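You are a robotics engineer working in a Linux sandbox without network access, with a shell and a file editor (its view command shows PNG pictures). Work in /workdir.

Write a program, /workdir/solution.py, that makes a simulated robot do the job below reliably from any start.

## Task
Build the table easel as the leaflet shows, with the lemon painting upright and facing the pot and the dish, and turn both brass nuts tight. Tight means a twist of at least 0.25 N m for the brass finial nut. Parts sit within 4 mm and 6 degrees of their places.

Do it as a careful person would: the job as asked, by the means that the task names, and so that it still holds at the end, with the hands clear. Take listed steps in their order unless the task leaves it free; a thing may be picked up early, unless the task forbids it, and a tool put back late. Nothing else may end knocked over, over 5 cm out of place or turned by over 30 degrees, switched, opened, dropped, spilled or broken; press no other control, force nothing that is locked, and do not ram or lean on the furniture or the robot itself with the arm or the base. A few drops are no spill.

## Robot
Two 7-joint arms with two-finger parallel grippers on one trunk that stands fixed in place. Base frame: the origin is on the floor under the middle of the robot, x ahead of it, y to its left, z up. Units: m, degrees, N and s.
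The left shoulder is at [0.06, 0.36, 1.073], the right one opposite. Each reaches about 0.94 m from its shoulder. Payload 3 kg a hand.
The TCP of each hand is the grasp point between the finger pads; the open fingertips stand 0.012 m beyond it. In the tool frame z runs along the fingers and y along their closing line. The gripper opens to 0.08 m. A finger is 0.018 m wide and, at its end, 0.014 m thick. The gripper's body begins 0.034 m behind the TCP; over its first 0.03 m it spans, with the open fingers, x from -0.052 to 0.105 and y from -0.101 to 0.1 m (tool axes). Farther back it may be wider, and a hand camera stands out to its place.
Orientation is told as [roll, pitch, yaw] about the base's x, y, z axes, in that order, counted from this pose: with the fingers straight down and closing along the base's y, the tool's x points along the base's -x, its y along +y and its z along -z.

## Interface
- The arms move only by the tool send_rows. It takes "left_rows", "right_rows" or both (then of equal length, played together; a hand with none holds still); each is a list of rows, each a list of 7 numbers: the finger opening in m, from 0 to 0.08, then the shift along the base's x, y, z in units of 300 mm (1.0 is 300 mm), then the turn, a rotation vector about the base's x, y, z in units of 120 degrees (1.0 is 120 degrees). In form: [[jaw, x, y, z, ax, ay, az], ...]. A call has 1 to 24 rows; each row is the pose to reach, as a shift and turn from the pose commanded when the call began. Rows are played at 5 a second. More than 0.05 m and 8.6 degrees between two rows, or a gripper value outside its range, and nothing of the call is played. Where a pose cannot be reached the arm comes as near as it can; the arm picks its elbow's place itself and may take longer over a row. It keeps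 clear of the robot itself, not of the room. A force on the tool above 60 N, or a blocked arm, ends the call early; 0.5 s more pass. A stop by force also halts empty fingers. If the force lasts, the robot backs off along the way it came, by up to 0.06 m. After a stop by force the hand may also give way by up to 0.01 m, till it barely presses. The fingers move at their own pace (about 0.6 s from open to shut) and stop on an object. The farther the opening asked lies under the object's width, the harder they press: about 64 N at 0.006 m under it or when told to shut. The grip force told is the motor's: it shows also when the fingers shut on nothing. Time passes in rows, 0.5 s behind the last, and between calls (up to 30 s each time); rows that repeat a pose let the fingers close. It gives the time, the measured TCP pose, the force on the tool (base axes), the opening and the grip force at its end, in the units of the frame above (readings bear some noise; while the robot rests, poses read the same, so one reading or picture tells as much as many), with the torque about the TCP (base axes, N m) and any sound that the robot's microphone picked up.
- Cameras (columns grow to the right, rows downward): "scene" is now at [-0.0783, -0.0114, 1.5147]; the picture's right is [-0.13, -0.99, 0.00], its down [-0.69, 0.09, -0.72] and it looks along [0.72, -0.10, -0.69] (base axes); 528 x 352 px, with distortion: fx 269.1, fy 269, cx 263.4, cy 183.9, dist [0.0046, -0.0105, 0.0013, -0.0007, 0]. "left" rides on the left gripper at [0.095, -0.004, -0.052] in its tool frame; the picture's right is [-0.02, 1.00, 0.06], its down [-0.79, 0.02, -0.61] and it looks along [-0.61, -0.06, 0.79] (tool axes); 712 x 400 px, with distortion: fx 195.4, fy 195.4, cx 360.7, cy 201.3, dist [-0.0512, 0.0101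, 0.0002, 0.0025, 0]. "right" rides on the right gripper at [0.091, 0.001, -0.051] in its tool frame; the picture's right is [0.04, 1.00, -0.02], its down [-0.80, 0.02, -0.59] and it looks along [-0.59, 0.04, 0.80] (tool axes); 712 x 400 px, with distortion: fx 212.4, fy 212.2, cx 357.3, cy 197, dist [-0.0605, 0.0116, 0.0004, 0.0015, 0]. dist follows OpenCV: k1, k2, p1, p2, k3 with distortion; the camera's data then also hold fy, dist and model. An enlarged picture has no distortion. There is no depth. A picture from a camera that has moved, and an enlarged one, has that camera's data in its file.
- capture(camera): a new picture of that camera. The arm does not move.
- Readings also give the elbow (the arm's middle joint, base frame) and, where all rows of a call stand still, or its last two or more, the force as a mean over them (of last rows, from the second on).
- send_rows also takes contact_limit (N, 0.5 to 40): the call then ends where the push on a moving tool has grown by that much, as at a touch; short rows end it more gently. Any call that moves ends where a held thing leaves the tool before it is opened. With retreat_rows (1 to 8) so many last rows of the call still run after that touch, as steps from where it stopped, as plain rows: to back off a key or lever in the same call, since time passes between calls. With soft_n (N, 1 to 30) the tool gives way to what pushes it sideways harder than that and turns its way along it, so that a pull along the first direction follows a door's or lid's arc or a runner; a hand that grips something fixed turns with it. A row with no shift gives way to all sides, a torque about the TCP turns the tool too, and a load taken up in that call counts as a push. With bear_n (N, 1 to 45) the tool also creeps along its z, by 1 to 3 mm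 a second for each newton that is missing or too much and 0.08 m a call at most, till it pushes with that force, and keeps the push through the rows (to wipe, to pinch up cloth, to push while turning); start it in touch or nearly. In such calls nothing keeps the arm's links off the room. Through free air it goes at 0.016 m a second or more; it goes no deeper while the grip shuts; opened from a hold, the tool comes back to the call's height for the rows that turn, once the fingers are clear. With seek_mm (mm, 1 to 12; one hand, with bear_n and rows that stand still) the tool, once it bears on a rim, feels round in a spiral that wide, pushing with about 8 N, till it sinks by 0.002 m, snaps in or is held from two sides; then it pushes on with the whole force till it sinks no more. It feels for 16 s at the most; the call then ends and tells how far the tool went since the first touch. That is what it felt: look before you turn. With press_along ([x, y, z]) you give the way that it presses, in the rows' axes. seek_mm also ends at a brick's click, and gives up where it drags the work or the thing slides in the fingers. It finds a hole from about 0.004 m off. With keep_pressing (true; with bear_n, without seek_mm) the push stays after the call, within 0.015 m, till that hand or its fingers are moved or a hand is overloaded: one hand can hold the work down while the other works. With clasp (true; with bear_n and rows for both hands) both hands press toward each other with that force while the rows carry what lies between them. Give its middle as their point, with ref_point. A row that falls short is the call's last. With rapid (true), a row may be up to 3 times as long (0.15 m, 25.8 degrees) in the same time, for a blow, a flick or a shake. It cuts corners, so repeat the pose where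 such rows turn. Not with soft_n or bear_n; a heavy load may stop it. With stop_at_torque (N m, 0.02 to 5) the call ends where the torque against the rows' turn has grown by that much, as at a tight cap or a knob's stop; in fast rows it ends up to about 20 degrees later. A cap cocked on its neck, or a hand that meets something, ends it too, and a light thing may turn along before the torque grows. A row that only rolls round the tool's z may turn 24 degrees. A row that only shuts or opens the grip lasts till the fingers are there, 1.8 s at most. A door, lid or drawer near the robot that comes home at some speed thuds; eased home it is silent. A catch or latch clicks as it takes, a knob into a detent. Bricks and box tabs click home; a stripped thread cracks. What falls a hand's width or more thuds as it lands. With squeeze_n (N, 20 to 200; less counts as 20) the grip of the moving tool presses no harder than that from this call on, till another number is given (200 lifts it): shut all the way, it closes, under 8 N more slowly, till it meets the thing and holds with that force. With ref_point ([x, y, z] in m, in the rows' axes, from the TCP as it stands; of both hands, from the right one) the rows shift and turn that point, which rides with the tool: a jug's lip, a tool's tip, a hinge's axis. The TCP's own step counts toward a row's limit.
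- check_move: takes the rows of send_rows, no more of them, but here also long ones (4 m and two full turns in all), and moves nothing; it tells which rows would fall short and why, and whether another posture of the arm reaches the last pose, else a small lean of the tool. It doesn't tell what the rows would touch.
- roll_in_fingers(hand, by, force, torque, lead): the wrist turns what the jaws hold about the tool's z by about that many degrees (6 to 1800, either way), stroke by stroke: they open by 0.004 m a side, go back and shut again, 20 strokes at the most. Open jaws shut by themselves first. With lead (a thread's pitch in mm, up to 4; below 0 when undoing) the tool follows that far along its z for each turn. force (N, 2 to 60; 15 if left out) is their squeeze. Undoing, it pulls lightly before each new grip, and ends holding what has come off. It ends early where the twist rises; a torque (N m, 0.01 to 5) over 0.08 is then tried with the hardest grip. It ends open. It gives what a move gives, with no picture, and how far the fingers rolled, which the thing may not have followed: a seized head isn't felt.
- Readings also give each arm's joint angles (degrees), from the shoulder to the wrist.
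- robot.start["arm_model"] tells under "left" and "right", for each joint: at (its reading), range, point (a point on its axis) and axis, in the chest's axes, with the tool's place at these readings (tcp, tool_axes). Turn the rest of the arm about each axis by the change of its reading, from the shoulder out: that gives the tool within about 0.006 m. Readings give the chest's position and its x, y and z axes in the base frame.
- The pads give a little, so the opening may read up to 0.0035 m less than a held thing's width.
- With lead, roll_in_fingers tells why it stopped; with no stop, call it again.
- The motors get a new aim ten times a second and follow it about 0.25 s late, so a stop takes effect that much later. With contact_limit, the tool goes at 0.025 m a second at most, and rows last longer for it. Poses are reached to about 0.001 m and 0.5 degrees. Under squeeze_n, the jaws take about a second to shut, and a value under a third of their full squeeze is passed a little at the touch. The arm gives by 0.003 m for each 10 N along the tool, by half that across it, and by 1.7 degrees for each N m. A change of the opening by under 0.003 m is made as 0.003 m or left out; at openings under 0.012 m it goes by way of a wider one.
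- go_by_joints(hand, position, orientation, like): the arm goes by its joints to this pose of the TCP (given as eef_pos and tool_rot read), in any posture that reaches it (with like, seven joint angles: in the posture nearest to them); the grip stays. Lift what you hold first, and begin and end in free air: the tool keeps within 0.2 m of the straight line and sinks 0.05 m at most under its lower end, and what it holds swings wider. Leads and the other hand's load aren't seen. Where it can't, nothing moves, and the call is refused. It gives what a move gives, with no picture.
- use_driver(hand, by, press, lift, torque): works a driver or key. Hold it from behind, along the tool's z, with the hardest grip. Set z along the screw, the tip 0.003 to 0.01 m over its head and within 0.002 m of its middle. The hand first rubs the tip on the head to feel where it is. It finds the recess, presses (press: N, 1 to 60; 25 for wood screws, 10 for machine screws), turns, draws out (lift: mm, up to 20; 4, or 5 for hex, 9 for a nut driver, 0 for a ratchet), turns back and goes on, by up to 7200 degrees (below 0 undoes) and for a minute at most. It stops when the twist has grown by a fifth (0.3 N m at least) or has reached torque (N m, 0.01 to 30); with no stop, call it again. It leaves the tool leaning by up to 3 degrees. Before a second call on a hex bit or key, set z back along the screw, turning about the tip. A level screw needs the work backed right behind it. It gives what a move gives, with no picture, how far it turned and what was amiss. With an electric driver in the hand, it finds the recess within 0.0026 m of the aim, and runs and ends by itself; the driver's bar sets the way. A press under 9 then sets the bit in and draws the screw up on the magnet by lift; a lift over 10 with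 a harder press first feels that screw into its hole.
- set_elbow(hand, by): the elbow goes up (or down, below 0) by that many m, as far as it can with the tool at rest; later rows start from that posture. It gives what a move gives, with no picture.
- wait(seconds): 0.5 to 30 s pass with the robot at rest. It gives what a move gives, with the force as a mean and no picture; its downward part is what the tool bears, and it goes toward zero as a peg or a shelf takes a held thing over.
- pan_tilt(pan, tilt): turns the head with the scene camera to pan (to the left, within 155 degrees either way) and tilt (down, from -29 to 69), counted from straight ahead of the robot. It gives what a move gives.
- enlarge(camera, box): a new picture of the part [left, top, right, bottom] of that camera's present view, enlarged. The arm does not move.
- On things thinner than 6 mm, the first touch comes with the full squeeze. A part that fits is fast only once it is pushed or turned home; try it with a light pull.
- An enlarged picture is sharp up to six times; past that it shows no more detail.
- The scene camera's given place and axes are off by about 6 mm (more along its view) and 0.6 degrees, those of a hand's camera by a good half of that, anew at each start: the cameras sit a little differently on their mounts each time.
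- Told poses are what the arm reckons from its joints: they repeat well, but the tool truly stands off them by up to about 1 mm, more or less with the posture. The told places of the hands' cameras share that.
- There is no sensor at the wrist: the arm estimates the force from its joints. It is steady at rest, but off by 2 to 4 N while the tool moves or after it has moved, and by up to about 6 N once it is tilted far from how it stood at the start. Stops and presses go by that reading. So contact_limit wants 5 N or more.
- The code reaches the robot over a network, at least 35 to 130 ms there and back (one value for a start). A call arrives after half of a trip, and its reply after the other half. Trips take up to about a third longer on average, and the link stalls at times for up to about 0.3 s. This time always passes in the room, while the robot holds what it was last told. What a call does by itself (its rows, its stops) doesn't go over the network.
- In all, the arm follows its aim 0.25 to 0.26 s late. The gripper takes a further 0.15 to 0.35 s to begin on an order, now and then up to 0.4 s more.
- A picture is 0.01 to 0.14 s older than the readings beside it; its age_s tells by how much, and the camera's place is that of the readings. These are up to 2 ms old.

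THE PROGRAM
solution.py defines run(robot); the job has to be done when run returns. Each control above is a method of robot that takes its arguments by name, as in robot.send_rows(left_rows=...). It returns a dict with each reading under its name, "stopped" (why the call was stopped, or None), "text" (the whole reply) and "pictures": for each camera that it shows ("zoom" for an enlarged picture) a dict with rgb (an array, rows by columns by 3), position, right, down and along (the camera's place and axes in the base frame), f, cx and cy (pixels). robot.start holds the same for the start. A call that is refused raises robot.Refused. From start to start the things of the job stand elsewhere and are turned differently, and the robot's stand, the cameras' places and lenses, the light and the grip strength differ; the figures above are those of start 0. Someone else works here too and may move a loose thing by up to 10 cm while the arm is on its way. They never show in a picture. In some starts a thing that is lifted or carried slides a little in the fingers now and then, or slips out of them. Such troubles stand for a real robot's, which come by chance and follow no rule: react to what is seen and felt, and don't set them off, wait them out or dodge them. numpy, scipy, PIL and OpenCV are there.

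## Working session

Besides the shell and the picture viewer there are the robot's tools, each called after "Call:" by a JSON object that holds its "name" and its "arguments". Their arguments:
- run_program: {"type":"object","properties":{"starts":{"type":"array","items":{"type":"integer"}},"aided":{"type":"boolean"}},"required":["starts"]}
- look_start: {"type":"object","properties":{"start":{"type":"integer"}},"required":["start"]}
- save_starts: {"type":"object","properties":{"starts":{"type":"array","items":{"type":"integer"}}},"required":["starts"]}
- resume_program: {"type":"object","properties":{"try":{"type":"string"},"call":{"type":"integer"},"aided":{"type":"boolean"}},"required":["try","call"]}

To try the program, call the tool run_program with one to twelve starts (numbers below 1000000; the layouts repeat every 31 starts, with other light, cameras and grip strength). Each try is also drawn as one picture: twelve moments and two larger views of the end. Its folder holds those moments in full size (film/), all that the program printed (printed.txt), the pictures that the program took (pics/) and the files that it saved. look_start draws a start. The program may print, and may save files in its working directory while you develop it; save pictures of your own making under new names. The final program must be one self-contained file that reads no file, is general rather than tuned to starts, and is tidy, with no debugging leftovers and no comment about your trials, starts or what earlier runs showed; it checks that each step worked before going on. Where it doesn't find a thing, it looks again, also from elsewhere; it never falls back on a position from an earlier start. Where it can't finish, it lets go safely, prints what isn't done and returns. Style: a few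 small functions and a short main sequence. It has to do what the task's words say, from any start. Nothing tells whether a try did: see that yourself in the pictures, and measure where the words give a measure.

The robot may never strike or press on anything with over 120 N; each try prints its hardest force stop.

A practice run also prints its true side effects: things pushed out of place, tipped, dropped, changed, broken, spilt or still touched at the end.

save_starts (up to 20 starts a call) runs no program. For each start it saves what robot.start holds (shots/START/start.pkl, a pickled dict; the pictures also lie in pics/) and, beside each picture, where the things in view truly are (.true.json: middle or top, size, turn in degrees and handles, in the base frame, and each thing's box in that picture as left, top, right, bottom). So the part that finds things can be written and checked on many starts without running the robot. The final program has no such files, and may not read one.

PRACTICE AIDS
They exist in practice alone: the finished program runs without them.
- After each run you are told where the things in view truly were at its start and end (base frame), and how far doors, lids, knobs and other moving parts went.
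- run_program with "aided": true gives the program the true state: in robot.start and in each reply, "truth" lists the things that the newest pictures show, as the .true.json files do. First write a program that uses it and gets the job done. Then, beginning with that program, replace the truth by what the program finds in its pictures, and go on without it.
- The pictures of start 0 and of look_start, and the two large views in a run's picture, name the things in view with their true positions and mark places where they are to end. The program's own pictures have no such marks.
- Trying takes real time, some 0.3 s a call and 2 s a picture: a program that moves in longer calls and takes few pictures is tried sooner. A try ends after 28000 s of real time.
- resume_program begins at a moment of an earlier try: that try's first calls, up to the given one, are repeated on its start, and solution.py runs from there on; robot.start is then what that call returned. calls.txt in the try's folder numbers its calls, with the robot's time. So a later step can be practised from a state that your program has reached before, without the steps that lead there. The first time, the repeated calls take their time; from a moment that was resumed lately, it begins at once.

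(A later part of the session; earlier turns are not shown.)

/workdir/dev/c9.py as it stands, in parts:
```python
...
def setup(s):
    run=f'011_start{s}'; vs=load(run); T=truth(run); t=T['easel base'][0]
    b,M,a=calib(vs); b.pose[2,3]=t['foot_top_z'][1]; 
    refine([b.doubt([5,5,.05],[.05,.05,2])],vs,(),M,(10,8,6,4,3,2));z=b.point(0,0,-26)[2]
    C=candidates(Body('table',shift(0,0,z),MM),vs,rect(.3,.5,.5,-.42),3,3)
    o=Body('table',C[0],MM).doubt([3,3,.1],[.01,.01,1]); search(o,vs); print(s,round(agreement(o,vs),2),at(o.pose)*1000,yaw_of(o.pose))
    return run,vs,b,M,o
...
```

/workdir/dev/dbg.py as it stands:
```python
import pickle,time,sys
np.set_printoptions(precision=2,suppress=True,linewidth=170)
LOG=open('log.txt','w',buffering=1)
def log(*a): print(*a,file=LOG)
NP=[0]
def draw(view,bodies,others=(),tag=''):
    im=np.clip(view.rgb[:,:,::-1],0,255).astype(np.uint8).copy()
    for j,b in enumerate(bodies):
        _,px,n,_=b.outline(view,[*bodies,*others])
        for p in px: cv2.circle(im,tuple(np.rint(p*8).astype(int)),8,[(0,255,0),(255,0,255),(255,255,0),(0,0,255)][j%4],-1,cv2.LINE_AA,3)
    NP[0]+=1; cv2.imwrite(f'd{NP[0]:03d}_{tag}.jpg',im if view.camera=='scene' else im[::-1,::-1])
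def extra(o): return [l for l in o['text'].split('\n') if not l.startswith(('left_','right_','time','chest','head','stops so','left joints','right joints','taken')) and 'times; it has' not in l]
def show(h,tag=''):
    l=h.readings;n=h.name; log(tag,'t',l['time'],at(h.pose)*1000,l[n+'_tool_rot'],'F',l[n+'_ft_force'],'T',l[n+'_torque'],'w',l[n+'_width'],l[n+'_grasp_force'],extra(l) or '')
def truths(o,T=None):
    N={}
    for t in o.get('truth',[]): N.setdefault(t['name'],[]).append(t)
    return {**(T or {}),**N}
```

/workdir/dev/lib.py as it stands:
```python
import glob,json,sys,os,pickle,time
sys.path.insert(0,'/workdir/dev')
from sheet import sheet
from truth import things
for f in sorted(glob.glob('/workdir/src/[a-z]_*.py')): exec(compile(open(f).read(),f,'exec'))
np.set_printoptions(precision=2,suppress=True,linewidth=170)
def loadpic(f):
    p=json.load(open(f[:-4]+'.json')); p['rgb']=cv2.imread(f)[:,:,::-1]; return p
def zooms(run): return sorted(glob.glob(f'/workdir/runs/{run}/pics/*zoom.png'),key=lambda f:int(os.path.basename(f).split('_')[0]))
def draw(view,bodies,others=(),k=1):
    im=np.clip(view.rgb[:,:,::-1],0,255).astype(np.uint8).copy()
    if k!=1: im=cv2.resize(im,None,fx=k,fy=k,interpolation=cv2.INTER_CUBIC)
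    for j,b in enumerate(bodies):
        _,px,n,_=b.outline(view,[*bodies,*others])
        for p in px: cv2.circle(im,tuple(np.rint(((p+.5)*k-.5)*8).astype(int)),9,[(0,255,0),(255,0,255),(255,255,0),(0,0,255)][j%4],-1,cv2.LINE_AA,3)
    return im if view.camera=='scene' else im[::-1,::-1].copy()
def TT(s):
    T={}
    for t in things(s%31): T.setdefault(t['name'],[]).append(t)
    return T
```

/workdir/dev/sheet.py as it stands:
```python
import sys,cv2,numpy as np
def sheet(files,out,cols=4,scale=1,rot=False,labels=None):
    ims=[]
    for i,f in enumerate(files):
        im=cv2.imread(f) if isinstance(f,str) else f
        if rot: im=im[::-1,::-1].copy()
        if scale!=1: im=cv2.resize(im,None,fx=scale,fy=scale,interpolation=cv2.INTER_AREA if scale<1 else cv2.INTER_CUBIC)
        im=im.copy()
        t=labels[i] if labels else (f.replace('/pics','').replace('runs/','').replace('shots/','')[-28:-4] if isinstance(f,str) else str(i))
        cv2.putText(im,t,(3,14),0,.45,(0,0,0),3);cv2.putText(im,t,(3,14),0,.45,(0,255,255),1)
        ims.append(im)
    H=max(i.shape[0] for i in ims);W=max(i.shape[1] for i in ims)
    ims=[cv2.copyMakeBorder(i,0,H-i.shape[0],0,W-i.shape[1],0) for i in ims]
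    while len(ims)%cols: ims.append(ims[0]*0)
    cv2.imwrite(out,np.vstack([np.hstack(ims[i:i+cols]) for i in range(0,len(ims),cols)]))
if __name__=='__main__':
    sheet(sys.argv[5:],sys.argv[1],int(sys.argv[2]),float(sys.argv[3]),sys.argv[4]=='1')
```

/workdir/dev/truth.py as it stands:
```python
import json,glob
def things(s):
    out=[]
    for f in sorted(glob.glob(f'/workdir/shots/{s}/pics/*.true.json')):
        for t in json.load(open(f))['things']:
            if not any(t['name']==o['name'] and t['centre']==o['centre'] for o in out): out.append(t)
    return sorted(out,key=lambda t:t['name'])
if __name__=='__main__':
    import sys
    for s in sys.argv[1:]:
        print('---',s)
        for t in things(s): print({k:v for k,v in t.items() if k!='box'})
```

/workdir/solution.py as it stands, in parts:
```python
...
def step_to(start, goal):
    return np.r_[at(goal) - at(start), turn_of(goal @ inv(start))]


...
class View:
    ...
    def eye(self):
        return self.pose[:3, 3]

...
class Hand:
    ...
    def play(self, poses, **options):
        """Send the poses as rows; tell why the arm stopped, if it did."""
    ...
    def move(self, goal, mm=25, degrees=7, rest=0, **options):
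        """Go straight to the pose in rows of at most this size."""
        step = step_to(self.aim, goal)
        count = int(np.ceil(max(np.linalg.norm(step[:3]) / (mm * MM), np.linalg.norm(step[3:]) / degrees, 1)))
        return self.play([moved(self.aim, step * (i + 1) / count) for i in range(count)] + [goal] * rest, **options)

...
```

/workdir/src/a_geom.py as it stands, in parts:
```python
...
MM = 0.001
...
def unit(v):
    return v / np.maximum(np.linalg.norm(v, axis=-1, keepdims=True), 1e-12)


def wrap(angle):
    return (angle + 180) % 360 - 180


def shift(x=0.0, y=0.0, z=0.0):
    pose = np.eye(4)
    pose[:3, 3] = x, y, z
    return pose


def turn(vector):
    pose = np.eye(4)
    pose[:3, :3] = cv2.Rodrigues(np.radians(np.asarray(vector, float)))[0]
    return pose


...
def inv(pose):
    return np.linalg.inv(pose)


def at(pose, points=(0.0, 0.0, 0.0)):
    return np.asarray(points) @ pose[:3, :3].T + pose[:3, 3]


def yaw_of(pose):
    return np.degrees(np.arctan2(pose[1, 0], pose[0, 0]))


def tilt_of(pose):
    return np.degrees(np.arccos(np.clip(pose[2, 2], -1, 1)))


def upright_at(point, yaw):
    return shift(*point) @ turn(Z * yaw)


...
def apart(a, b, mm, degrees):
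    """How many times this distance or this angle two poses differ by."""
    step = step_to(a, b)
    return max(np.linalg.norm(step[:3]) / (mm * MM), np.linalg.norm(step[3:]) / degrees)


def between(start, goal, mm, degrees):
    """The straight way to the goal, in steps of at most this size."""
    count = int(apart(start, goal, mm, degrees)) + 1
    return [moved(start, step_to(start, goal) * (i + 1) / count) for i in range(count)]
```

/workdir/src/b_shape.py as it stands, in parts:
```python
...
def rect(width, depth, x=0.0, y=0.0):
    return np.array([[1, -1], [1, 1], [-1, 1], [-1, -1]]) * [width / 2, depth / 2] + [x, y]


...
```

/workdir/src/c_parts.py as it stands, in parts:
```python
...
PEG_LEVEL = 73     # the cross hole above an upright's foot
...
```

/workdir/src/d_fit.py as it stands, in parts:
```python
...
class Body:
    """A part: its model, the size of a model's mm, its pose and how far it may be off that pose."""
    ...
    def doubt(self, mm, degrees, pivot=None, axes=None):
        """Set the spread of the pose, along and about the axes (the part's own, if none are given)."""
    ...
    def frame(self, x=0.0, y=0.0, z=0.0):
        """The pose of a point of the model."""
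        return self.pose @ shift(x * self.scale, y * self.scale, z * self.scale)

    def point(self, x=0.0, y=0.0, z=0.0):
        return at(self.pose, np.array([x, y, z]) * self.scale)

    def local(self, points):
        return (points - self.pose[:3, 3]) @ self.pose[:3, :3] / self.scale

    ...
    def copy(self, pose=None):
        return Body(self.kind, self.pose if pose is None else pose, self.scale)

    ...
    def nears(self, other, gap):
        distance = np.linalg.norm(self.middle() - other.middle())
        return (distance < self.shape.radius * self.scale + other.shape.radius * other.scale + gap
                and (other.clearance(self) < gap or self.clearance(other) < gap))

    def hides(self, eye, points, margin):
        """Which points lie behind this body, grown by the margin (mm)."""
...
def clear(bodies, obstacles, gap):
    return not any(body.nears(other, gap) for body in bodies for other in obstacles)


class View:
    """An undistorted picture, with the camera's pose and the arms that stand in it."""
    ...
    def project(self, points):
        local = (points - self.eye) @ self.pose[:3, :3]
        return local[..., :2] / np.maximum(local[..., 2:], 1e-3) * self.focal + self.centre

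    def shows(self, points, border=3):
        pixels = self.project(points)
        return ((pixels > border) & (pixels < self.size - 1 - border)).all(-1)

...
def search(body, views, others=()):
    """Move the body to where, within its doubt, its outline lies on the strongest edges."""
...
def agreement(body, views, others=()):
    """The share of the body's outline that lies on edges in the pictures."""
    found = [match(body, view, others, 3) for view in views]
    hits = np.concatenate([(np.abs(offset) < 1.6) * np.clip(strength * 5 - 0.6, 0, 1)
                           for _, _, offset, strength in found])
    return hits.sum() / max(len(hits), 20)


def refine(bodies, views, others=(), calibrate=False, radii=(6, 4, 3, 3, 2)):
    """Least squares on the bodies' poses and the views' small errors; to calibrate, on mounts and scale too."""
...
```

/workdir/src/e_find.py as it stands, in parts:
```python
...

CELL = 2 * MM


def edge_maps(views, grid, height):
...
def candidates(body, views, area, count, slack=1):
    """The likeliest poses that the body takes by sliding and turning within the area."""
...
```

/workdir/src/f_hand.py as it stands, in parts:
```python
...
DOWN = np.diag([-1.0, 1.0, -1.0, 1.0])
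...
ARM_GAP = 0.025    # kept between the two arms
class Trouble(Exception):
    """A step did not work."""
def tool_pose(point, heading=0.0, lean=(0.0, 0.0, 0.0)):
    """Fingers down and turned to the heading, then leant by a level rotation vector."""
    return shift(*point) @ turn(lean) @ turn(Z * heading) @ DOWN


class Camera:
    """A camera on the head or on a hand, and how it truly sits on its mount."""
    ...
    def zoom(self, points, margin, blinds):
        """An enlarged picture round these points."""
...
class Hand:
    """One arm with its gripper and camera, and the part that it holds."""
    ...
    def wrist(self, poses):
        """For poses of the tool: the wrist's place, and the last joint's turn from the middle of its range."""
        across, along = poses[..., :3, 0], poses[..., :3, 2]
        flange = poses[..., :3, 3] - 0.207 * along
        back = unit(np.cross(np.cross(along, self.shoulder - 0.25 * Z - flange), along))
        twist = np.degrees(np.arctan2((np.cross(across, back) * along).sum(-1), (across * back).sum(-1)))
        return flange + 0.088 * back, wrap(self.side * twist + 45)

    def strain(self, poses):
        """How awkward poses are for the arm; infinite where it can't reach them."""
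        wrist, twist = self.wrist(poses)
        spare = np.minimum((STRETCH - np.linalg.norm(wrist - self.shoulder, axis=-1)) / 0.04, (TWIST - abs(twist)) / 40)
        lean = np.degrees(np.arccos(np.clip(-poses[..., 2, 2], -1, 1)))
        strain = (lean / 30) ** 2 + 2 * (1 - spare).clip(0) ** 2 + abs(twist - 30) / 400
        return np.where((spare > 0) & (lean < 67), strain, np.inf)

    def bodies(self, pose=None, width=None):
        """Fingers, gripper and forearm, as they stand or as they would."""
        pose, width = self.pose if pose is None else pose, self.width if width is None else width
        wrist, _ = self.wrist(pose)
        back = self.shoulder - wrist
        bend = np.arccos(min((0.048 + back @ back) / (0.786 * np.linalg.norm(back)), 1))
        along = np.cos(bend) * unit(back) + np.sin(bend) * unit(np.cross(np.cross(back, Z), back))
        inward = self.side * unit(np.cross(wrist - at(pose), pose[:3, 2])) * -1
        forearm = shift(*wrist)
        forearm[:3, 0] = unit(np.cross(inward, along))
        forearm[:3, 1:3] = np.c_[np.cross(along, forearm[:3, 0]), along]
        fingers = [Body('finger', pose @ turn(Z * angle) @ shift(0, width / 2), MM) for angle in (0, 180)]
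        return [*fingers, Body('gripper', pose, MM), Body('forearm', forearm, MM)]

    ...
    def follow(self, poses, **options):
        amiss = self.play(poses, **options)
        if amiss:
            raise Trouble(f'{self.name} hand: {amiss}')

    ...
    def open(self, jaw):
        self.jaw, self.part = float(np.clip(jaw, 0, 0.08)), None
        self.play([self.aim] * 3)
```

```bash
cd /workdir && sed -i 's/inward = self.side \* unit(np.cross(wrist - at(pose), pose\[:3, 2\])) \* -1/inward = self.side * unit(np.cross(wrist - at(pose), pose[:3, 2]))/' src/f_hand.py && cat > src/g_plan.py <<'EOF'
# ---------------------------------------------------------------- planning

ROUND = range(0, 360, 30)
BAR_GRIPS = [(x, 0, z) for x in (0, 15, -15, 30, -30, 45, -45) for z in (14.3, 17.3)]
# For each kind: the turns that leave it alike, the tool's headings on it and the places of the TCP, best first.
GRIPS = {
    'upright': ((0, 180), (0, 90, 180, 270), [(0, 0, 186), (0, 0, 165)]),
    'brace': ((0,), (90, 270), [(0, 13, 17.3), (0, 8, 18), (0, 18, 17), (0, 0, 24), (0, -12, 33)]),
    'peg': ((0,), (90, 270), [(0, y, z) for y in (-15, -8) for z in (10, 11.8, 12.4, 13)]),
    'ledge': ((0, 180), (0, 180), BAR_GRIPS),
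    'clamp': ((0, 180), (0, 180), BAR_GRIPS),
    'rail': ((0, 180), (0, 180), BAR_GRIPS),
    'painting': ((0,), (0, 180), [(x, 0, 85) for x in (0, 15, -15)]),
    'nut': (ROUND, ROUND, [(0, 0, 14.3), (0, 0, 17.3)]),
    'pot': (ROUND, ROUND, [(0, 0, 34)]),
    'dish': (ROUND, ROUND, [(0, 0, 20), (0, 0, 23)]),
}
BACK = shift(0, 0, -0.045)    # where the hand pauses before and after a grip, in its own frame
LIFT = shift(0, 0, 0.04)
HAIR = 0.6 * MM


def grips_of(part, places=None):
    """Poses of the tool in the part's frame, and how little each is liked."""
    _, headings, usual = GRIPS[part.kind]
    options = [(shift(*np.multiply(place, part.scale)) @ turn(Z * heading) @ turn(Y * lean) @ DOWN, 0.1 * rank)
               for rank, place in enumerate(places or usual) for heading in headings for lean in range(-65, 66, 5)]
    options = [option for option in options if not Body('gripper', part.pose @ option[0], MM).nears(part, HAIR)]
    return tuple(map(np.array, zip(*options)))


def width_of(part, grip):
    return np.ptp(part.shape.corners @ grip[:3, 1]) * part.scale


class Site:
    """The poses that a part may have at one place, its way out of there, and what stands around."""

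    def __init__(self, pose, obstacles, turns=(0,), way=LIFT):
        self.poses = np.array([pose @ turn(Z * angle) for angle in turns])
        self.obstacles = sorted(obstacles, key=lambda body: np.linalg.norm(body.middle() - at(pose)))
        self.way, self.known = way, {}

    def allows(self, hand, tool, width, room):
        key = hand, round(width, 3), room, (tool.round(4) + 0).tobytes()
        if key not in self.known:
            poses = np.array([tool, tool @ BACK, self.way @ tool])
            self.known[key] = np.isfinite(hand.strain(poses)).all() and all(
                clear(arm[:2], self.obstacles, HAIR) and clear(arm[2:], self.obstacles, room - MM)
                for arm in (hand.bodies(pose, width + 2 * room) for pose in poses))
        return self.known[key]


def best_hold(hands, part, grips, first, second):
    """The easiest hand and grip that suit both sites, with the part's pose at the second; or None."""
    grips, dislike = grips
    costs = np.array([[dislike + tight + hand.strain(first.poses[0] @ grips) + hand.strain(second.poses[:, None] @ grips)
                       for hand in hands] for tight in (0, 1.5)])
    order = np.argsort(costs, axis=None)[:np.isfinite(costs).sum()]
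    for tight, index, variant, number in zip(*np.unravel_index(order, costs.shape)):
        hand, grip, pose = hands[index], grips[number], second.poses[variant]
        sizes = width_of(part, grip), 2 * MM if tight else 6 * MM
        if first.allows(hand, first.poses[0] @ grip, *sizes) and second.allows(hand, pose @ grip, *sizes):
            return hand, grip, pose
    return None


def coordinates(hand, pose):
    """Place, heading and lean of the tool, with the heading counted the way that the wrist can turn."""
    lean = unit(np.cross(Z, -pose[:3, 2])) * tilt_of(pose @ DOWN)
    outward = at(pose) - hand.shoulder
    middle = np.degrees(np.arctan2(outward[1], outward[0])) - 45 * hand.side
    return np.r_[at(pose), middle + wrap(yaw_of(turn(-lean) @ pose @ DOWN) - middle), lean]


def stretch(start, end, mm):
    change = end - start
    count = int(max(np.linalg.norm(change[:3]) / (mm * MM), (abs(change[3]) + np.linalg.norm(change[4:])) / 8)) + 2
    return [tool_pose(stop[:3], stop[3], stop[4:]) for stop in np.linspace(start, end, count)]


def route(hand, goal, obstacles, other_arm):
    """Poses that take the hand and its load up, across and down to the goal, clear of everything; or None."""
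    def free(poses, gap):
        return np.isfinite(hand.strain(np.array(poses))).all() and all(
            clear(bodies, obstacles, gap) and clear(bodies, other_arm, gap + ARM_GAP) for bodies in map(loaded, poses))

    def loaded(pose):
        load = [hand.part.copy(pose @ inv(hand.grip))] if hand.part else []
        return hand.bodies(pose, max(hand.width, hand.jaw)) + load

    ends = np.array([coordinates(hand, hand.aim), coordinates(hand, goal)])
    for rise, pull in sorted(itertools.product(np.arange(0, 0.5, 0.04), (0, 0.1, 0.3, 0.6)), key=np.array([3, 1]).dot):
        vias = ends.copy()
        vias[:, :2] += pull * (at(hand.home)[:2] - ends[:, :2])
        vias[:, 2] = np.maximum(ends[:, 2], ends[:, 2].min() + rise)
        up, across, down = stretch(ends[0], vias[0], 25), stretch(*vias, 40), stretch(vias[1], ends[1], 25)
        if free(across, 0.018) and free(up[1:], 0) and free(down, 0):
            return up[1:] + across + down
    return None


EOF
cat > dev/p1.py <<'EOF'
from lib import *
NAME={'base':'easel base','upright':'easel upright','brace':'easel brace','peg':'ledge peg','ledge':'easel ledge','painting':'lemon painting','clamp':'dark clamp bar','rail':'easel head rail','pot':'blue water pot','dish':'white paint dish','nut':'brass finial nut'}
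class R0:
    def __init__(s,st): s.start=st
    def capture(s,camera): return s.start
st=pickle.load(open(f'/workdir/shots/0/start.pkl','rb')); H=[Hand(R0(st),n,dict(st)) for n in ('left','right')]
def world(s):
    T=TT(s); sc=T['easel base'][0]['size'][0]/210; z=T['easel base'][0]['centre'][2]-13*sc; B=[Body('table',shift(.5,-.48,z),MM)]
    for k,n in NAME.items():
        for t in T.get(n,[]):
            b=Body(k,upright_at(t['centre'],t['yaw']),sc); b.pose=b.frame(*-b.shape.middle); b.pose[2,3]=z+sc*{'base':26,'upright':5,'brace':30,'peg':4,'painting':4}.get(k,0); B.append(b)
    U=[b for b in B if b.kind=='upright']; d=U[0].point()-U[1].point(); d*=-np.sign(d[1]); p=(U[0].point()+U[1].point())/2; p[2]=z
    B.append(Body('rack',upright_at(p,np.degrees(np.arctan2(d[1],d[0])))@shift(0,-33*sc),sc))
    B.append(Body('stand',[b for b in B if b.kind=='painting'][0].frame(0,0,-4),sc))
    ys=[b.point()[1] for b in B[1:]]; B[0].pose[1,3]=min(ys)-.075; B[0].pose[0,3]=min(b.point()[0] for b in B[1:])-.06
    return B
def desc(h,part):
    if not h: return 'NONE'
    hand,g,p=h; c=coordinates(hand,p@g); return f"{hand.name[0]} h{c[3]:.0f} l{np.linalg.norm(c[4:]):.0f} {','.join(f'{x:.0f}' for x in at(g)/part.scale)}"
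if __name__=='__main__':
  for s in range(31):
    B=world(s); out=[];t0=time.time()
    B=[b for b in B if b.kind!='base']
    for k in list(NAME)[1:]:
        for b in [b for b in B if b.kind==k]:
            S=Site(b.pose,[o for o in B if o is not b]); h=best_hold(H,b,grips_of(b),S,S)
            if not h or tilt_of(h[1]@DOWN)>12 or abs(h[1][0,3])>.001: out.append(k+':'+desc(h,b))
        B=[b for b in B if b.kind!=k]
    print(s,round(time.time()-t0,1),' | '.join(out))
EOF
cd dev && python p1.py
```

```text
0 1.1 upright:r h-33 l25 0,0,186 | upright:r h-33 l15 0,0,186 | ledge:l h-16 l10 15,0,17 | clamp:l h-32 l15 0,0,17
1 1.1 upright:r h17 l20 0,0,186 | dish:r h3 l25 0,0,20
2 1.1 upright:r h-12 l30 0,0,186 | upright:r h-12 l20 0,0,186
3 1.1 upright:r h19 l35 0,0,186 | upright:r h19 l35 0,0,186 | brace:r h19 l15 0,-12,33 | brace:r h19 l15 0,-12,33
4 1.1 
5 1.1 
6 1.0 upright:r h-4 l25 0,0,186 | upright:r h-4 l25 0,0,186 | ledge:l h3 l0 30,0,14 | nut:r h26 l15 0,0,17
7 1.1 upright:r h-14 l20 0,0,186 | upright:r h-14 l15 0,0,186 | peg:r h-59 l15 0,-15,12 | clamp:l h4 l10 15,0,17
8 1.1 dish:r h11 l25 0,0,20
9 1.1 dish:r h19 l30 0,0,20
10 1.1 upright:NONE | upright:r h-19 l45 0,0,186 | brace:r h-19 l40 0,-12,33 | brace:r h-19 l30 0,-12,33
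11 1.1 upright:r h-15 l20 0,0,186 | upright:r h-12 l25 0,0,186
12 1.1 upright:r h-8 l20 0,0,186
13 1.1 upright:r h-4 l25 0,0,186 | upright:r h-4 l25 0,0,186
14 1.1 upright:r h-16 l25 0,0,186 | upright:r h74 l15 0,0,186
15 1.1 peg:NONE
16 1.1 clamp:l h-15 l15 -30,0,17 | nut:r h165 l20 0,0,17
17 1.0 
18 1.0 upright:r h2 l30 0,0,186 | upright:r h2 l25 0,0,186 | brace:r h2 l15 0,13,17
19 1.1 upright:r h-6 l40 0,0,186 | upright:r h-6 l30 0,0,186 | brace:r h-6 l20 0,-12,33 | brace:r h-6 l15 0,-12,33
20 1.1 upright:r h6 l30 0,0,186 | upright:r h6 l30 0,0,186 | dish:r h197 l35 0,0,23
21 1.1 upright:r h-17 l15 0,0,186
22 1.1 
23 1.1 upright:r h-2 l25 0,0,186 | upright:r h-2 l30 0,0,186
24 1.2 upright:r h23 l30 0,0,186 | upright:r h23 l35 0,0,186 | brace:r h23 l15 0,-12,33 | brace:r h23 l15 0,-12,33 | rail:l h18 l15 0,0,17
25 1.1 upright:NONE | upright:NONE | brace:r h2 l35 0,-12,33 | brace:r h2 l35 0,-12,33 | ledge:l h-2 l10 -15,0,14
26 1.1 upright:r h30 l20 0,0,186 | upright:r h30 l15 0,0,186 | dish:r h198 l45 0,0,23
27 1.1 upright:r h-13 l35 0,0,186 | upright:r h-13 l25 0,0,186 | brace:r h-13 l15 0,-12,33 | brace:r h-13 l15 0,8,18 | ledge:l h-14 l5 15,0,14
28 1.1 
29 1.0 upright:r h41 l20 0,0,186 | upright:r h44 l20 0,0,186 | dish:r h14 l15 0,0,20
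30 1.1 dish:r h21 l15 0,0,20
```

```bash
cd /workdir/dev && cat > /tmp/t.py <<'EOF'
import sys; sys.path.insert(0,'/workdir/dev')
from p1 import *
for s in (10,25,19):
    for b in world(s):
        if b.kind=='upright':
            G,_=grips_of(b); w,t=H[1].wrist(b.pose@G); d=np.linalg.norm(w-H[1].shoulder,axis=1); i=d.argmin(); print(s,b.point(),d[i],desc((H[1],G[i],b.pose),b))
print([ (b.point(),yaw_of(b.pose)) for b in world(15) if b.kind=='peg'])
print(st['arm_model']['right']['range'])
EOF
python /tmp/t.py
cat > e7.py <<'EOF'
def run(robot):
    rd=dict(robot.start); L,R=Hand(robot,'left',rd),Hand(robot,'right',rd)
    for h in (L,R): h.move(shift(0,0,.1)@h.aim,45); h.move(h.home,45)
    T=truths(robot.capture(camera='right')); sc=T['easel base'][0]['size'][0]/210
    for t in T['easel upright']:
        up=Body('upright',upright_at([*t['centre'][:2],t['foot_top_z'][0]],t['yaw']),sc)
        for lean in (45,50,55,60,65):
          for dz in (0,.035):
            p=shift(0,0,dz)@up.frame(0,0,186)@turn(Z*270)@turn(-Y*lean)@DOWN; w,_=R.wrist(p)
            o=robot.check_move(right_rows=[[.08,*(step_to(R.aim,p)/np.repeat([.3,120],3)).tolist()]]); log(lean,dz,round(np.linalg.norm(w-R.shoulder),4),o['text'][-120:])
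    t=T['easel brace'][1]; br=Body('brace',upright_at([*t['centre'][:2],t['foot_top_z'][0]+10*sc],t['yaw']),sc)
    g=br.frame(0,-12,33)@turn(Z*90)@turn(-Y*35)@DOWN
    R.jaw=.03; R.move(shift(-.1,0,.1)@g,30); R.move(g@BACK); R.move(g); R.open(0); show(R,'shut')
    for i in range(8): log(R.play([shift(-.002,0,0)@R.aim]*3)); show(R,'drag')
    R.open(.03); R.move(R.aim@BACK); log(truths(robot.capture(camera='right'))['easel brace'])
    R.move(shift(-.1,0,.1)@R.aim); 
    L.jaw=.04;R.jaw=.06
    L.move(tool_pose([.65,.025,.98],-90),40); R.move(tool_pose([.65,-.25,.98],90,X*45),30)
    for y in (-.16,-.13,-.11,-.1,-.09,-.08,-.07,-.06):
        a=R.play(between(R.aim,tool_pose([.65,y,.98],90,X*45),10,5)); show(R,y)
        if a: break
EOF
cd ..; cat src/[a-g]_*.py dev/dbg.py dev/e7.py > solution.py
```

```text
10 [ 0.96 -0.17  0.74] 0.7185705469747675 r h161 l65 0,0,186
10 [ 0.94 -0.22  0.74] 0.6914003645665912 r h161 l65 0,0,186
25 [ 0.96 -0.13  0.74] 0.72091919385994 r h182 l60 0,0,186
25 [ 0.97 -0.18  0.74] 0.7104911203831084 r h182 l60 0,0,186
19 [ 0.9  -0.1   0.74] 0.6703257120344169 r h174 l65 0,0,186
19 [ 0.89 -0.15  0.74] 0.6502879144044228 r h174 l60 0,0,186
[(array([ 0.57, -0.12,  0.74]), np.float64(-105.00000000000001)), (array([ 0.86, -0.33,  0.74]), np.float64(5.0))]
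[[-164.0, 164.0], [-99.0, 99.0], [-164.0, 164.0], [6.0, 174.0], [-164.0, 164.0], [-33.0, 179.0], [-209.0, 119.0]]
```

Call:
{"name": "run_program", "arguments": {"starts": [103], "aided": true}}

```text
start 103: the program ran to its end; ended at 52 s after 53 calls; force stops 0; side effects: none; picture: runs/012_start103/film.png
truly, at the start (base frame, m): easel base middle [0.707, -0.015, 0.744], turned -82.0 degrees; easel upright middle [0.961, -0.168, 0.839], turned 71.0 degrees; easel brace middle [0.91, -0.15, 0.774], turned -109.0 degrees; ledge peg middle [0.652, -0.174, 0.736], turned -99.0 degrees; easel upright middle [0.944, -0.217, 0.839], turned 71.0 degrees; easel brace middle [0.893, -0.2, 0.774], turned -109.0 degrees; ledge peg middle [0.583, -0.195, 0.736], turned -102.0 degrees; easel ledge middle [0.779, 0.232, 0.74], turned 4.0 degrees; lemon painting middle [0.616, 0.239, 0.777], turned 122.0 degrees; dark clamp bar middle [0.784, 0.164, 0.739], turned 7.0 degrees; easel head rail middle [0.804, 0.331, 0.738], turned -29.0 degrees; blue water pot middle [0.808, -0.187, 0.751], turned -4.0 degrees; white paint dish middle [0.573, -0.265, 0.741], turned -44.0 degrees; brass finial nut middle [0.573, -0.123, 0.738], turned -87.0 degrees; brass finial nut middle [0.718, -0.279, 0.738], turned -78.0 degrees; slotted block middle [0.616, 0.239, 0.741], turned -58.0 degrees
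truly, at the end (base frame, m): easel base middle [0.707, -0.015, 0.744], turned -82.0 degrees; easel brace middle [0.895, -0.15, 0.774], turned -110.0 degrees; ledge peg middle [0.652, -0.174, 0.736], turned -99.0 degrees; easel upright middle [0.928, -0.218, 0.839], turned 71.0 degrees; easel brace middle [0.876, -0.2, 0.774], turned -109.0 degrees; ledge peg middle [0.583, -0.195, 0.736], turned -102.0 degrees; easel ledge middle [0.779, 0.232, 0.74], turned 4.0 degrees; lemon painting middle [0.616, 0.239, 0.777], turned 122.0 degrees; dark clamp bar middle [0.784, 0.164, 0.739], turned 7.0 degrees; easel head rail middle [0.804, 0.331, 0.738], turned -29.0 degrees; blue water pot middle [0.808, -0.187, 0.751], turned -4.0 degrees; white paint dish middle [0.573, -0.265, 0.741], turned -44.0 degrees; brass finial nut middle [0.573, -0.123, 0.738], turned -87.0 degrees; brass finial nut middle [0.718, -0.279, 0.738], turned -78.0 degrees; slotted block middle [0.616, 0.239, 0.741], turned -58.0 degrees; parts block middle [0.907, -0.183, 0.746], turned -110.0 degrees
```

```bash
cd /workdir; cat runs/012*/log.txt | cut -c1-330
```

```text
45 0 0.7308  row 1 (row 1: the arm is stretched; short by 0.012 m and 1.0 degrees; no clear posture reaches the last pose from here)
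45 0.035 0.7288  row 1 (row 1: the arm is stretched; short by 0.011 m and 1.0 degrees; no clear posture reaches the last pose from here)
50 0 0.7258  row 1 (row 1: the arm is stretched; short by 0.006 m and 1.0 degrees; no clear posture reaches the last pose from here)
50 0.035 0.723 every row is in reach
55 0 0.7221 every row is in reach
55 0.035 0.7187 every row is in reach
60 0 0.7197 every row is in reach
60 0.035 0.7156 every row is in reach
65 0 0.7185 every row is in reach
65 0.035 0.7139 every row is in reach
45 0 0.7027 every row is in reach
45 0.035 0.7004 every row is in reach
50 0 0.6977 every row is in reach
50 0.035 0.6947 every row is in reach
55 0 0.6942 every row is in reach
55 0.035 0.6905 every row is in reach
60 0 0.6921 every row is in reach
60 0.035 0.6877 every row is in reach
65 0 0.6913 every row is in reach
65 0.035 0.6863 every row is in reach
shut t 18.9 [ 882.6 -196.1  791.9] [0.0, -35.0, -18.8] F [-0.7, 0.7, 0.0] T [-0.21, -0.19, 0.05] w 0.0112 60.1 
None
drag t 20.2 [ 880.5 -196.2  791.8] [0.0, -35.0, -18.8] F [-0.3, -0.2, -0.3] T [-0.12, -0.11, 0.07] w 0.0112 59.8 
None
drag t 21.4 [ 878.3 -196.1  791.6] [0.0, -35.0, -18.8] F [-0.8, -0.6, -1.1] T [-0.09, -0.17, 0.07] w 0.0112 60.3 
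None
drag t 22.6 [ 876.6 -196.2  791.8] [0.1, -35.1, -18.8] F [0.4, 0.0, 1.9] T [-0.09, -0.2, 0.08] w 0.0112 59.6 
None
drag t 23.9 [ 874.3 -196.3  791.8] [0.0, -35.0, -18.8] F [-0.3, -0.8, 0.8] T [-0.2, -0.12, 0.02] w 0.0112 59.8 
None
drag t 25.1 [ 872.5 -196.3  791.8] [0.0, -35.0, -18.8] F [0.2, 0.2, -0.5] T [-0.21, -0.15, 0.01] w 0.0112 60.3 
None
drag t 26.3 [ 870.4 -196.3  791.7] [0.0, -35.0, -18.8] F [-0.4, -0.3, -1.1] T [-0.18, -0.18, 0.06] w 0.0112 60.0 
None
drag t 27.5 [ 868.1 -196.1  791.9] [0.0, -35.0, -18.8] F [-0.7, -0.4, -1.7] T [-0.16, -0.23, 0.04] w 0.0112 60.1 
None
drag t 28.8 [ 866.1 -196.2  791.9] [0.0, -35.0, -18.8] F [-0.4, -0.5, -1.7] T [-0.05, -0.23, 0.08] w 0.0112 60.1 
[{'name': 'easel brace', 'centre': [0.895, -0.15, 0.774], 'size': [0.011, 0.052, 0.047], 'yaw': -110.0, 'tilt': 0, 'foot_top_z': [0.751, 0.798]}, {'name': 'easel brace', 'centre': [0.876, -0.2, 0.774], 'size': [0.011, 0.052, 0.047], 'yaw': -109.0, 'tilt': 0, 'foot_top_z': [0.751, 0.798]}]
-0.16 t 45.2 [ 649.5 -159.9  979.9] [-0.2, -44.9, 90.2] F [-0.4, -0.8, -0.1] T [0.1, 0.02, -0.14] w 0.0602 0.2 
-0.13 t 46.7 [ 650.1 -129.9  979.9] [-0.2, -44.9, 90.1] F [-0.8, 0.2, -0.9] T [-0.03, 0.06, -0.17] w 0.0602 0.0 
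-0.11 t 47.9 [ 649.5 -110.6  979.5] [-0.2, -44.9, 90.2] F [-0.7, 0.1, 0.5] T [-0.06, 0.11, -0.21] w 0.0602 0.2 
-0.1 t 48.7 [649.8 -99.7 979.9] [-0.2, -44.9, 90.2] F [-1.1, -0.8, -0.2] T [0.15, -0.05, -0.31] w 0.0602 0.1 
-0.09 t 49.7 [650.2 -90.2 979.8] [-0.2, -44.9, 90.2] F [-0.3, -0.9, -0.3] T [0.06, 0.01, -0.22] w 0.0602 0.1 
-0.08 t 50.5 [650.  -80.6 979.9] [-0.2, -44.9, 90.1] F [-0.8, -1.3, 0.0] T [0.0, -0.07, -0.25] w 0.0602 0.0 
-0.07 t 51.3 [649.6 -70.6 979.9] [-0.2, -44.9, 90.2] F [-1.5, -0.3, -1.0] T [0.01, -0.09, -0.31] w 0.0602 0.0 
-0.06 t 52.4 [649.6 -59.5 979.3] [-0.2, -44.9, 90.2] F [-0.3, 0.7, 0.1] T [-0.09, 0.01, -0.19] w 0.0602 0.0 
```

```bash
cd /workdir && python - <<'EOF'
s=open('src/g_plan.py').read()
s=s.replace("""'peg': ((0,), (90, 270), [(0, y, z) for y in (-15, -8) for z in (10, 11.8, 12.4, 13)]),""","""'peg': ((0,), SQUARE, [(0, y, z) for y in (-15, 2) for z in (10, 11.8, 12.4, 13)]),""")
s=s.replace("(0, 90, 180, 270), [(0, 0, 186)","SQUARE, [(0, 0, 186)").replace("'brace': ((0,), (90, 270),","'brace': ((0,), SQUARE,")
s=s.replace("ROUND = range(0, 360, 30)\n","ROUND, SQUARE = range(0, 360, 30), range(0, 360, 90)\n")
s=s.replace("""    options = [option for option in options if not Body('gripper', part.pose @ option[0], MM).nears(part, HAIR)]
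    return tuple(map(np.array, zip(*options)))
""","""    options = [(grip, dislike) for grip, dislike in options
               if abs(at(inv(grip), part.shape.middle * part.scale)[1]) < MM
               and not Body('gripper', part.pose @ grip, MM).nears(part, HAIR)]
    return tuple(map(np.array, zip(*options)))
""")
open('src/g_plan.py','w').write(s)
s=open('src/e_find.py').read()
s=s.replace("CELL = 2 * MM\n","""CELL = 2 * MM
SEEN = 0.5    # the share of a part's outline that has to show where the part is said to be
""")
s+='''def best_of(guesses, views, others, mm=1.5, degrees=3):
    """The guess that agrees best with the pictures once it is fitted to them, and how well it does."""
    for guess in guesses:
        search(guess.doubt(np.multiply(mm, [1, 1, 0.5]), [0.2, 0.2, degrees], axes=np.eye(4)), views, others)
    return max([(None, 0), *((guess, agreement(guess, views, others)) for guess in guesses)], key=lambda x: x[1])


def face_colours(body, side, xs, zs, views, others):
    """The colours on a grid of the body's front (side -1) or back (1), in each view that shows that face."""
    points = at(body.pose, [np.array([x, side * body.shape.corners[:, 1].max(), z]) * body.scale for x in xs for z in zs])
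    return [view.colours(view.project(points[None]))[0] for view in views
            if side * unit(view.eye - points[0]) @ body.pose[:3, 1] > 0.25 and view.shows(points).all()
            and not any(other.hides(view.eye, points, 0).any() for other in (*others, *view.blinds))]


def orient_upright(upright, views, others):
    """Turn an upright's model so that its cross hole lies where the pictures show a dark spot."""
    def spot(angle):
        turned, levels = upright.copy(upright.pose @ turn(Z * angle)), PEG_LEVEL + np.array([-10, 0, 10])
        return np.mean([0, *(np.log((below + above).sum() / hole.sum() / 2) for side in (-1, 1)
                             for below, hole, above in face_colours(turned, side, [0], levels, views, others))])
    upright.pose = upright.pose @ turn(Z * max((0, 90), key=spot))


def orient_painting(painting, views, others):
    """Turn the painting's model so that its front is the face with the green leaves."""
    votes = 0
    for side in (-1, 1):
        for colours in face_colours(painting, side, range(-48, 49, 3), range(26, 80, 3), views, others):
            green = np.log((colours[:, 1] + 10) / (colours[:, 0] + 10))
            votes += side if np.mean(green > np.median(green) + 0.15) > 0.015 else -side
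    painting.pose = painting.pose @ turn(Z * (180 if votes > 0 else 0))


'''
open('src/e_find.py','w').write(s)
EOF
cat > src/h_bench.py <<'EOF'
# ---------------------------------------------------------------- what is where

AREA = rect(0.62, 1.16, 0.74, 0.02)    # what the arms can reach of the table
HALVES = [rect(0.55, 0.62, 0.75, y) for y in (0.28, -0.26)]
KIT = ['rack', 'painting', 'ledge', 'clamp', 'rail', 'upright', 'upright', 'brace', 'brace',
       'dish', 'pot', 'nut', 'nut', 'peg', 'peg']
IN_RACK = {'upright': (27.5, 33, 5), 'brace': (27.5, -25, 30)}
TOPPLED = {'upright': X * 90, 'brace': Y * 90, 'nut': X * 90, 'pot': X * 90}


class Bench:
    """The robot's hands and cameras, and all that is known of the table and the things on it."""

    def __init__(self, robot):
        readings = dict(robot.start)
        self.hands = [Hand(robot, name, readings) for name in ('left', 'right')]
        for hand in self.hands:
            hand.move(shift(0, 0, 0.1) @ hand.aim, 40)
            hand.move(hand.home, 40)
        robot.pan_tilt(pan=0, tilt=43)
        self.head = Camera(robot, 'scene')
        self.things, self.missing, self.fitted = [], list(KIT), {}
        self.level, self.scale = 0.74, 0.965 * MM

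    def the(self, kind):
        return next(body for body in self.things if body.kind == kind)

    def besides(self, *bodies):
        return [body for body in self.things if body not in bodies]

    def other(self, hand):
        return self.hands[self.hands[0] is hand]

    def easel(self):
        return [self.the('base'), *self.fitted.values()]

    def carry_easel(self, pose):
        change = pose @ inv(self.the('base').pose)
        for body in self.easel():
            body.pose = change @ body.pose

    def on_table(self, kind, toppled=(0, 0, 0)):
        body = Body(kind, turn(toppled), self.scale)
        return body.copy(shift(0, 0, self.level - body.corners()[:, 2].min()) @ body.pose)

    def travel(self, hand, goal):
        if apart(hand.aim, goal, 1, 1) > 1:
            poses = route(hand, goal, self.besides(hand.part), self.other(hand).bodies())
            if not poses:
                raise Trouble(f'the {hand.name} hand has no clear way')
            hand.follow(poses)

    def look(self, camera, points, margin=0.015):
        blinds = [body for hand in self.hands for body in hand.bodies()[:2 if hand.camera is camera else 4]]
        return camera.zoom(points, margin, blinds)

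    def look_round(self):
        """Views of the whole table, more of them each time."""
        def halves(camera):
            return [self.look(camera, np.c_[half, [self.level] * 4], 0) for half in HALVES]

        for hand in self.hands:
            hand.jaw = 0.08
            self.travel(hand, hand.home)
        views = halves(self.head)
        yield views
        views = views + [view for hand in self.hands for view in halves(hand.camera)]
        yield views
        for hand in self.hands:
            self.travel(hand, tool_pose([0.7, 0.25 * hand.side, 1.18], -90 * hand.side, X * 10 * hand.side))
            views = views + halves(hand.camera)
            self.travel(hand, hand.home)
        yield views


def find(bench, kind, views):
    """Add a missing thing where the views show it: in the rack, standing on the table, or toppled."""
    def guesses():
        if kind in IN_RACK and 'rack' not in bench.missing:
            yield [Body(kind, bench.the('rack').frame(*np.multiply(IN_RACK[kind], [side, 1, 1])) @ turn(Z * angle),
                        bench.scale) for side in (-1, 1) for angle in (0, 180)], bench.besides(bench.the('rack'))
        for toppled in [Z * 0, *[TOPPLED[kind]] * 1] if kind in TOPPLED else [Z * 0]:
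            model = bench.on_table(kind, toppled)
            model.pose = model.frame(0, 0, 4 * (kind == 'painting'))
            yield ([model.copy(pose) for pose in candidates(model, views, AREA, 16)],
                   [body for body in bench.things if body.kind not in ('stand', 'leaflet')])

    for bodies, solid in guesses():
        body, score = best_of([body for body in bodies if clear([body], solid, -2 * MM)][:6], views, bench.things)
        if score > SEEN:
            if kind == 'upright':
                orient_upright(body, views, bench.things)
            if kind == 'painting':
                bench.things = [thing for thing in bench.things if thing.kind != 'stand']
                orient_painting(body, views, bench.things)
                bench.things.append(Body('stand', body.frame(0, 0, -4), bench.scale))
            bench.things.append(body)
            bench.missing.remove(kind)
            return


def find_base(bench, views):
    """Find the base, and from it the kit's scale, the table's height and how the cameras sit."""
    from_head, from_hands = views[:2], views[2:]
    model = bench.on_table('base')
    base, _ = best_of([model.copy(pose) for pose in candidates(model, from_head, AREA, 4, 3)], from_hands, (), 16, 2)
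    refine([base.doubt(5, [0.05, 0.05, 2])], from_hands, (), True, (10, 8, 6, 4, 3, 2))
    seeming = base.copy().doubt([10, 10, 5], [0.3, 0.3, 0.6])
    search(seeming, from_head)
    remount(from_head, base.pose @ inv(seeming.pose))
    refine([base], views, (), True)
    if agreement(base, views) < 0.7:
        raise Trouble('the base is not to be seen')
    bench.things, bench.scale, bench.level = [base], base.scale, base.corners()[:, 2].min()


def remount(views, change):
    """Correct the mounts of the views' cameras so that what they see moves by this change."""
    for camera, view in {view.camera: view for view in views}.items():
        camera.mount = inv(view.told) @ change @ view.told @ camera.mount
    for view in views:
        view.pose = view.told @ view.camera.mount


def find_room(bench, views):
    """Find the table by its near right corner, and the leaflet by its foot."""
    model = Body('table', shift(0, 0, bench.level), MM)
    corners = candidates(model, views, rect(0.3, 0.5, 0.5, -0.42), 3, 3)
    table, _ = best_of([model.copy(pose) for pose in corners], views, (), 3, 1)
    leaflet = Body('leaflet', model.pose, MM)
    foot = candidates(leaflet, views, rect(0.2, 0.5, *table.point(460, 600)[:2]), 1, 2)[0]
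    leaflet.pose = foot @ turn(Z * (0 if foot[0, 1] > 0 else 180))
    bench.things += [table, leaflet]


EOF
cat > dev/s1.py <<'EOF'
from lib import *
import types
NAME={'base':'easel base','upright':'easel upright','brace':'easel brace','peg':'ledge peg','ledge':'easel ledge','painting':'lemon painting','clamp':'dark clamp bar','rail':'easel head rail','pot':'blue water pot','dish':'white paint dish','nut':'brass finial nut'}
class Cam:
    def __init__(s,n): s.name=n; s.mount=np.eye(4)
def load(run):
    C={n:Cam(n) for n in ('scene','left','right')}
    return [View(loadpic(f),C[n]) for f,n in zip(zooms(run),['scene']*2+['left']*2+['right']*2+['left']*2+['right']*2)]
def truth(run):
    T={}
    for tr in pickle.load(open(f'/workdir/runs/{run}/truth.pkl','rb')):
        for t in tr or []:
            l=T.setdefault(t['name'],[])
            if not any(o['centre']==t['centre'] for o in l): l.append(t)
    return T
def compare(B,T,vs):
    out=[]
    for b in B.things:
        a=agreement(b,vs,B.things); s=f'{b.kind[:3]}{a*100:.0f}'
        if NAME.get(b.kind) in T:
            t=min(T[NAME[b.kind]],key=lambda t:np.linalg.norm(b.middle()-t['centre'])); d=np.linalg.norm((b.middle()-t['centre'])[:2])*1000
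            e=min(abs(wrap(yaw_of(b.pose)+x-t['yaw'])) for x in GRIPS.get(b.kind,[[0]])[0]) if b.kind not in('pot','dish','nut') else 0
            if d>4 or e>3: s+=f'[{d:.0f}mm {e:.0f}d]'
        out.append(s)
    return ' '.join(out)
if __name__=='__main__':
  for s in sys.argv[1:]:
    run=os.path.basename(glob.glob(f'/workdir/runs/011*start{s}')[0]); vs=load(run); T=truth(run); t0=time.time()
    B=Bench.__new__(Bench); B.things,B.missing,B.fitted,B.level,B.scale=[],list(KIT),{},.74,.965e-3
    find_base(B,vs); find_room(B,vs)
    for k in KIT: find(B,k,vs)
    print(s,round(time.time()-t0),compare(B,T,vs),B.missing,B.the('table').local(B.the('leaflet').point())[:2].round(),[B.the('rack').local(b.point()).round().tolist() for b in B.things if b.kind in IN_RACK][::2])
EOF
cd dev; (python s1.py 93 94 95 96 97 98 & python s1.py 99 100 101 102 103 104; wait)
```

```text
93 26 bas94 tab97 lea0 rac94 sta85 pai90 led96 cla92 rai94 upr66[1mm 3d] upr63 bra85 bra82 dis90 pot76 nut93 nut83 peg82 peg77 [] [396. 617.] [[-28.0, 34.0, 6.0], [-27.0, -24.0, 31.0]]
94 24 bas95 tab99 lea0 rac86 sta84 pai95 led96 cla94 rai93 upr59 upr75 bra87 bra82 dis79 pot75 nut88 nut82 peg80 peg79 [] [394. 712.] [[-28.0, 34.0, 6.0], [-28.0, -24.0, 30.0]]
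95 22 bas94 tab100 lea0 rac84 sta77 pai94 led94 cla92 rai91 upr61 upr74 bra88 bra90 dis82 pot72 nut0 nut98 peg74 peg73 [] [428. 711.] [[27.0, 34.0, 6.0], [-27.0, -24.0, 31.0]]
96 23 bas96 tab100 lea0 rac93 sta82 pai93 led95 cla95 rai95 upr68 upr68 bra89 bra84 dis91 pot77 nut0 nut99 peg87 peg88 [] [409. 638.] [[28.0, 34.0, 6.0], [-28.0, -24.0, 31.0]]
97 25 bas74 tab87 lea0 rac69 led72[10mm 0d] cla53[6mm 0d] rai65[5mm 1d] upr63[6mm 1d] upr64[6mm 1d] bra66[5mm 1d] bra65 dis69[5mm 0d] pot59[9mm 0d] nut78 nut65 peg61[5mm 1d] peg57[6mm 1d] ['painting'] [407. 645.] [[28.0, 34.0, 5.0], [28.0, -24.0, 29.0]]
98 26 bas96 tab100 lea0 rac94 sta80 pai96 led97[5mm 0d] cla95 rai94[4mm 0d] upr75 upr71 bra88 bra87[4mm 1d] dis94 pot76[4mm 0d] nut89 nut88 peg85 peg83 [] [386. 669.] [[-28.0, 33.0, 6.0], [28.0, -24.0, 31.0]]
99 26 bas96 tab100 lea0 rac95 sta83 pai94 led97 cla94 rai93 upr75 upr73 bra89 bra86 dis84 pot79 nut0 nut92 peg86 peg85 [] [420. 602.] [[-28.0, 34.0, 6.0], [-28.0, -24.0, 30.0]]
100 23 bas95 tab99 lea0 rac90 sta80 pai96 led95 cla94 rai94 upr59 upr72 bra83 bra83 dis88 pot77 nut86 nut82 peg81 peg74 [] [396. 559.] [[-28.0, 33.0, 5.0], [-28.0, -25.0, 31.0]]
101 23 bas95 tab99 lea0 rac86 sta84 pai91 led97 cla93 rai94 upr53 upr55 bra82 bra82 dis82 pot80 nut93 nut92 peg83 peg80 [] [432. 583.] [[28.0, 34.0, 5.0], [-28.0, -25.0, 31.0]]
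102 24 bas96 tab99 lea0 rac90 sta86 pai97 led96 cla92 rai90 upr71 upr68 bra84 bra84 dis88 pot78 nut90 nut87 peg85 peg80 [] [406. 711.] [[-30.0, 33.0, 6.0], [-28.0, -25.0, 31.0]]
103 23 bas83 tab88 lea0 rac60 sta69 pai81[7mm 179d] led86[7mm 0d] cla85[6mm 1d] rai75[9mm 0d] upr71[4mm 2d] upr67[5mm 2d] bra34 bra64 dis79 pot56 nut71 nut77 peg69 peg65 [] [403. 653.] [[-28.0, 34.0, 5.0], [-28.0, -24.0, 30.0]]
104 26 bas95 tab100 lea0 rac96 sta90 pai98 led96 cla96 rai94 upr68 upr71 bra88 bra84 dis92 pot81 nut91 nut88 peg83 peg83 [] [385. 681.] [[28.0, 35.0, 5.0], [-28.0, -24.0, 31.0]]
```

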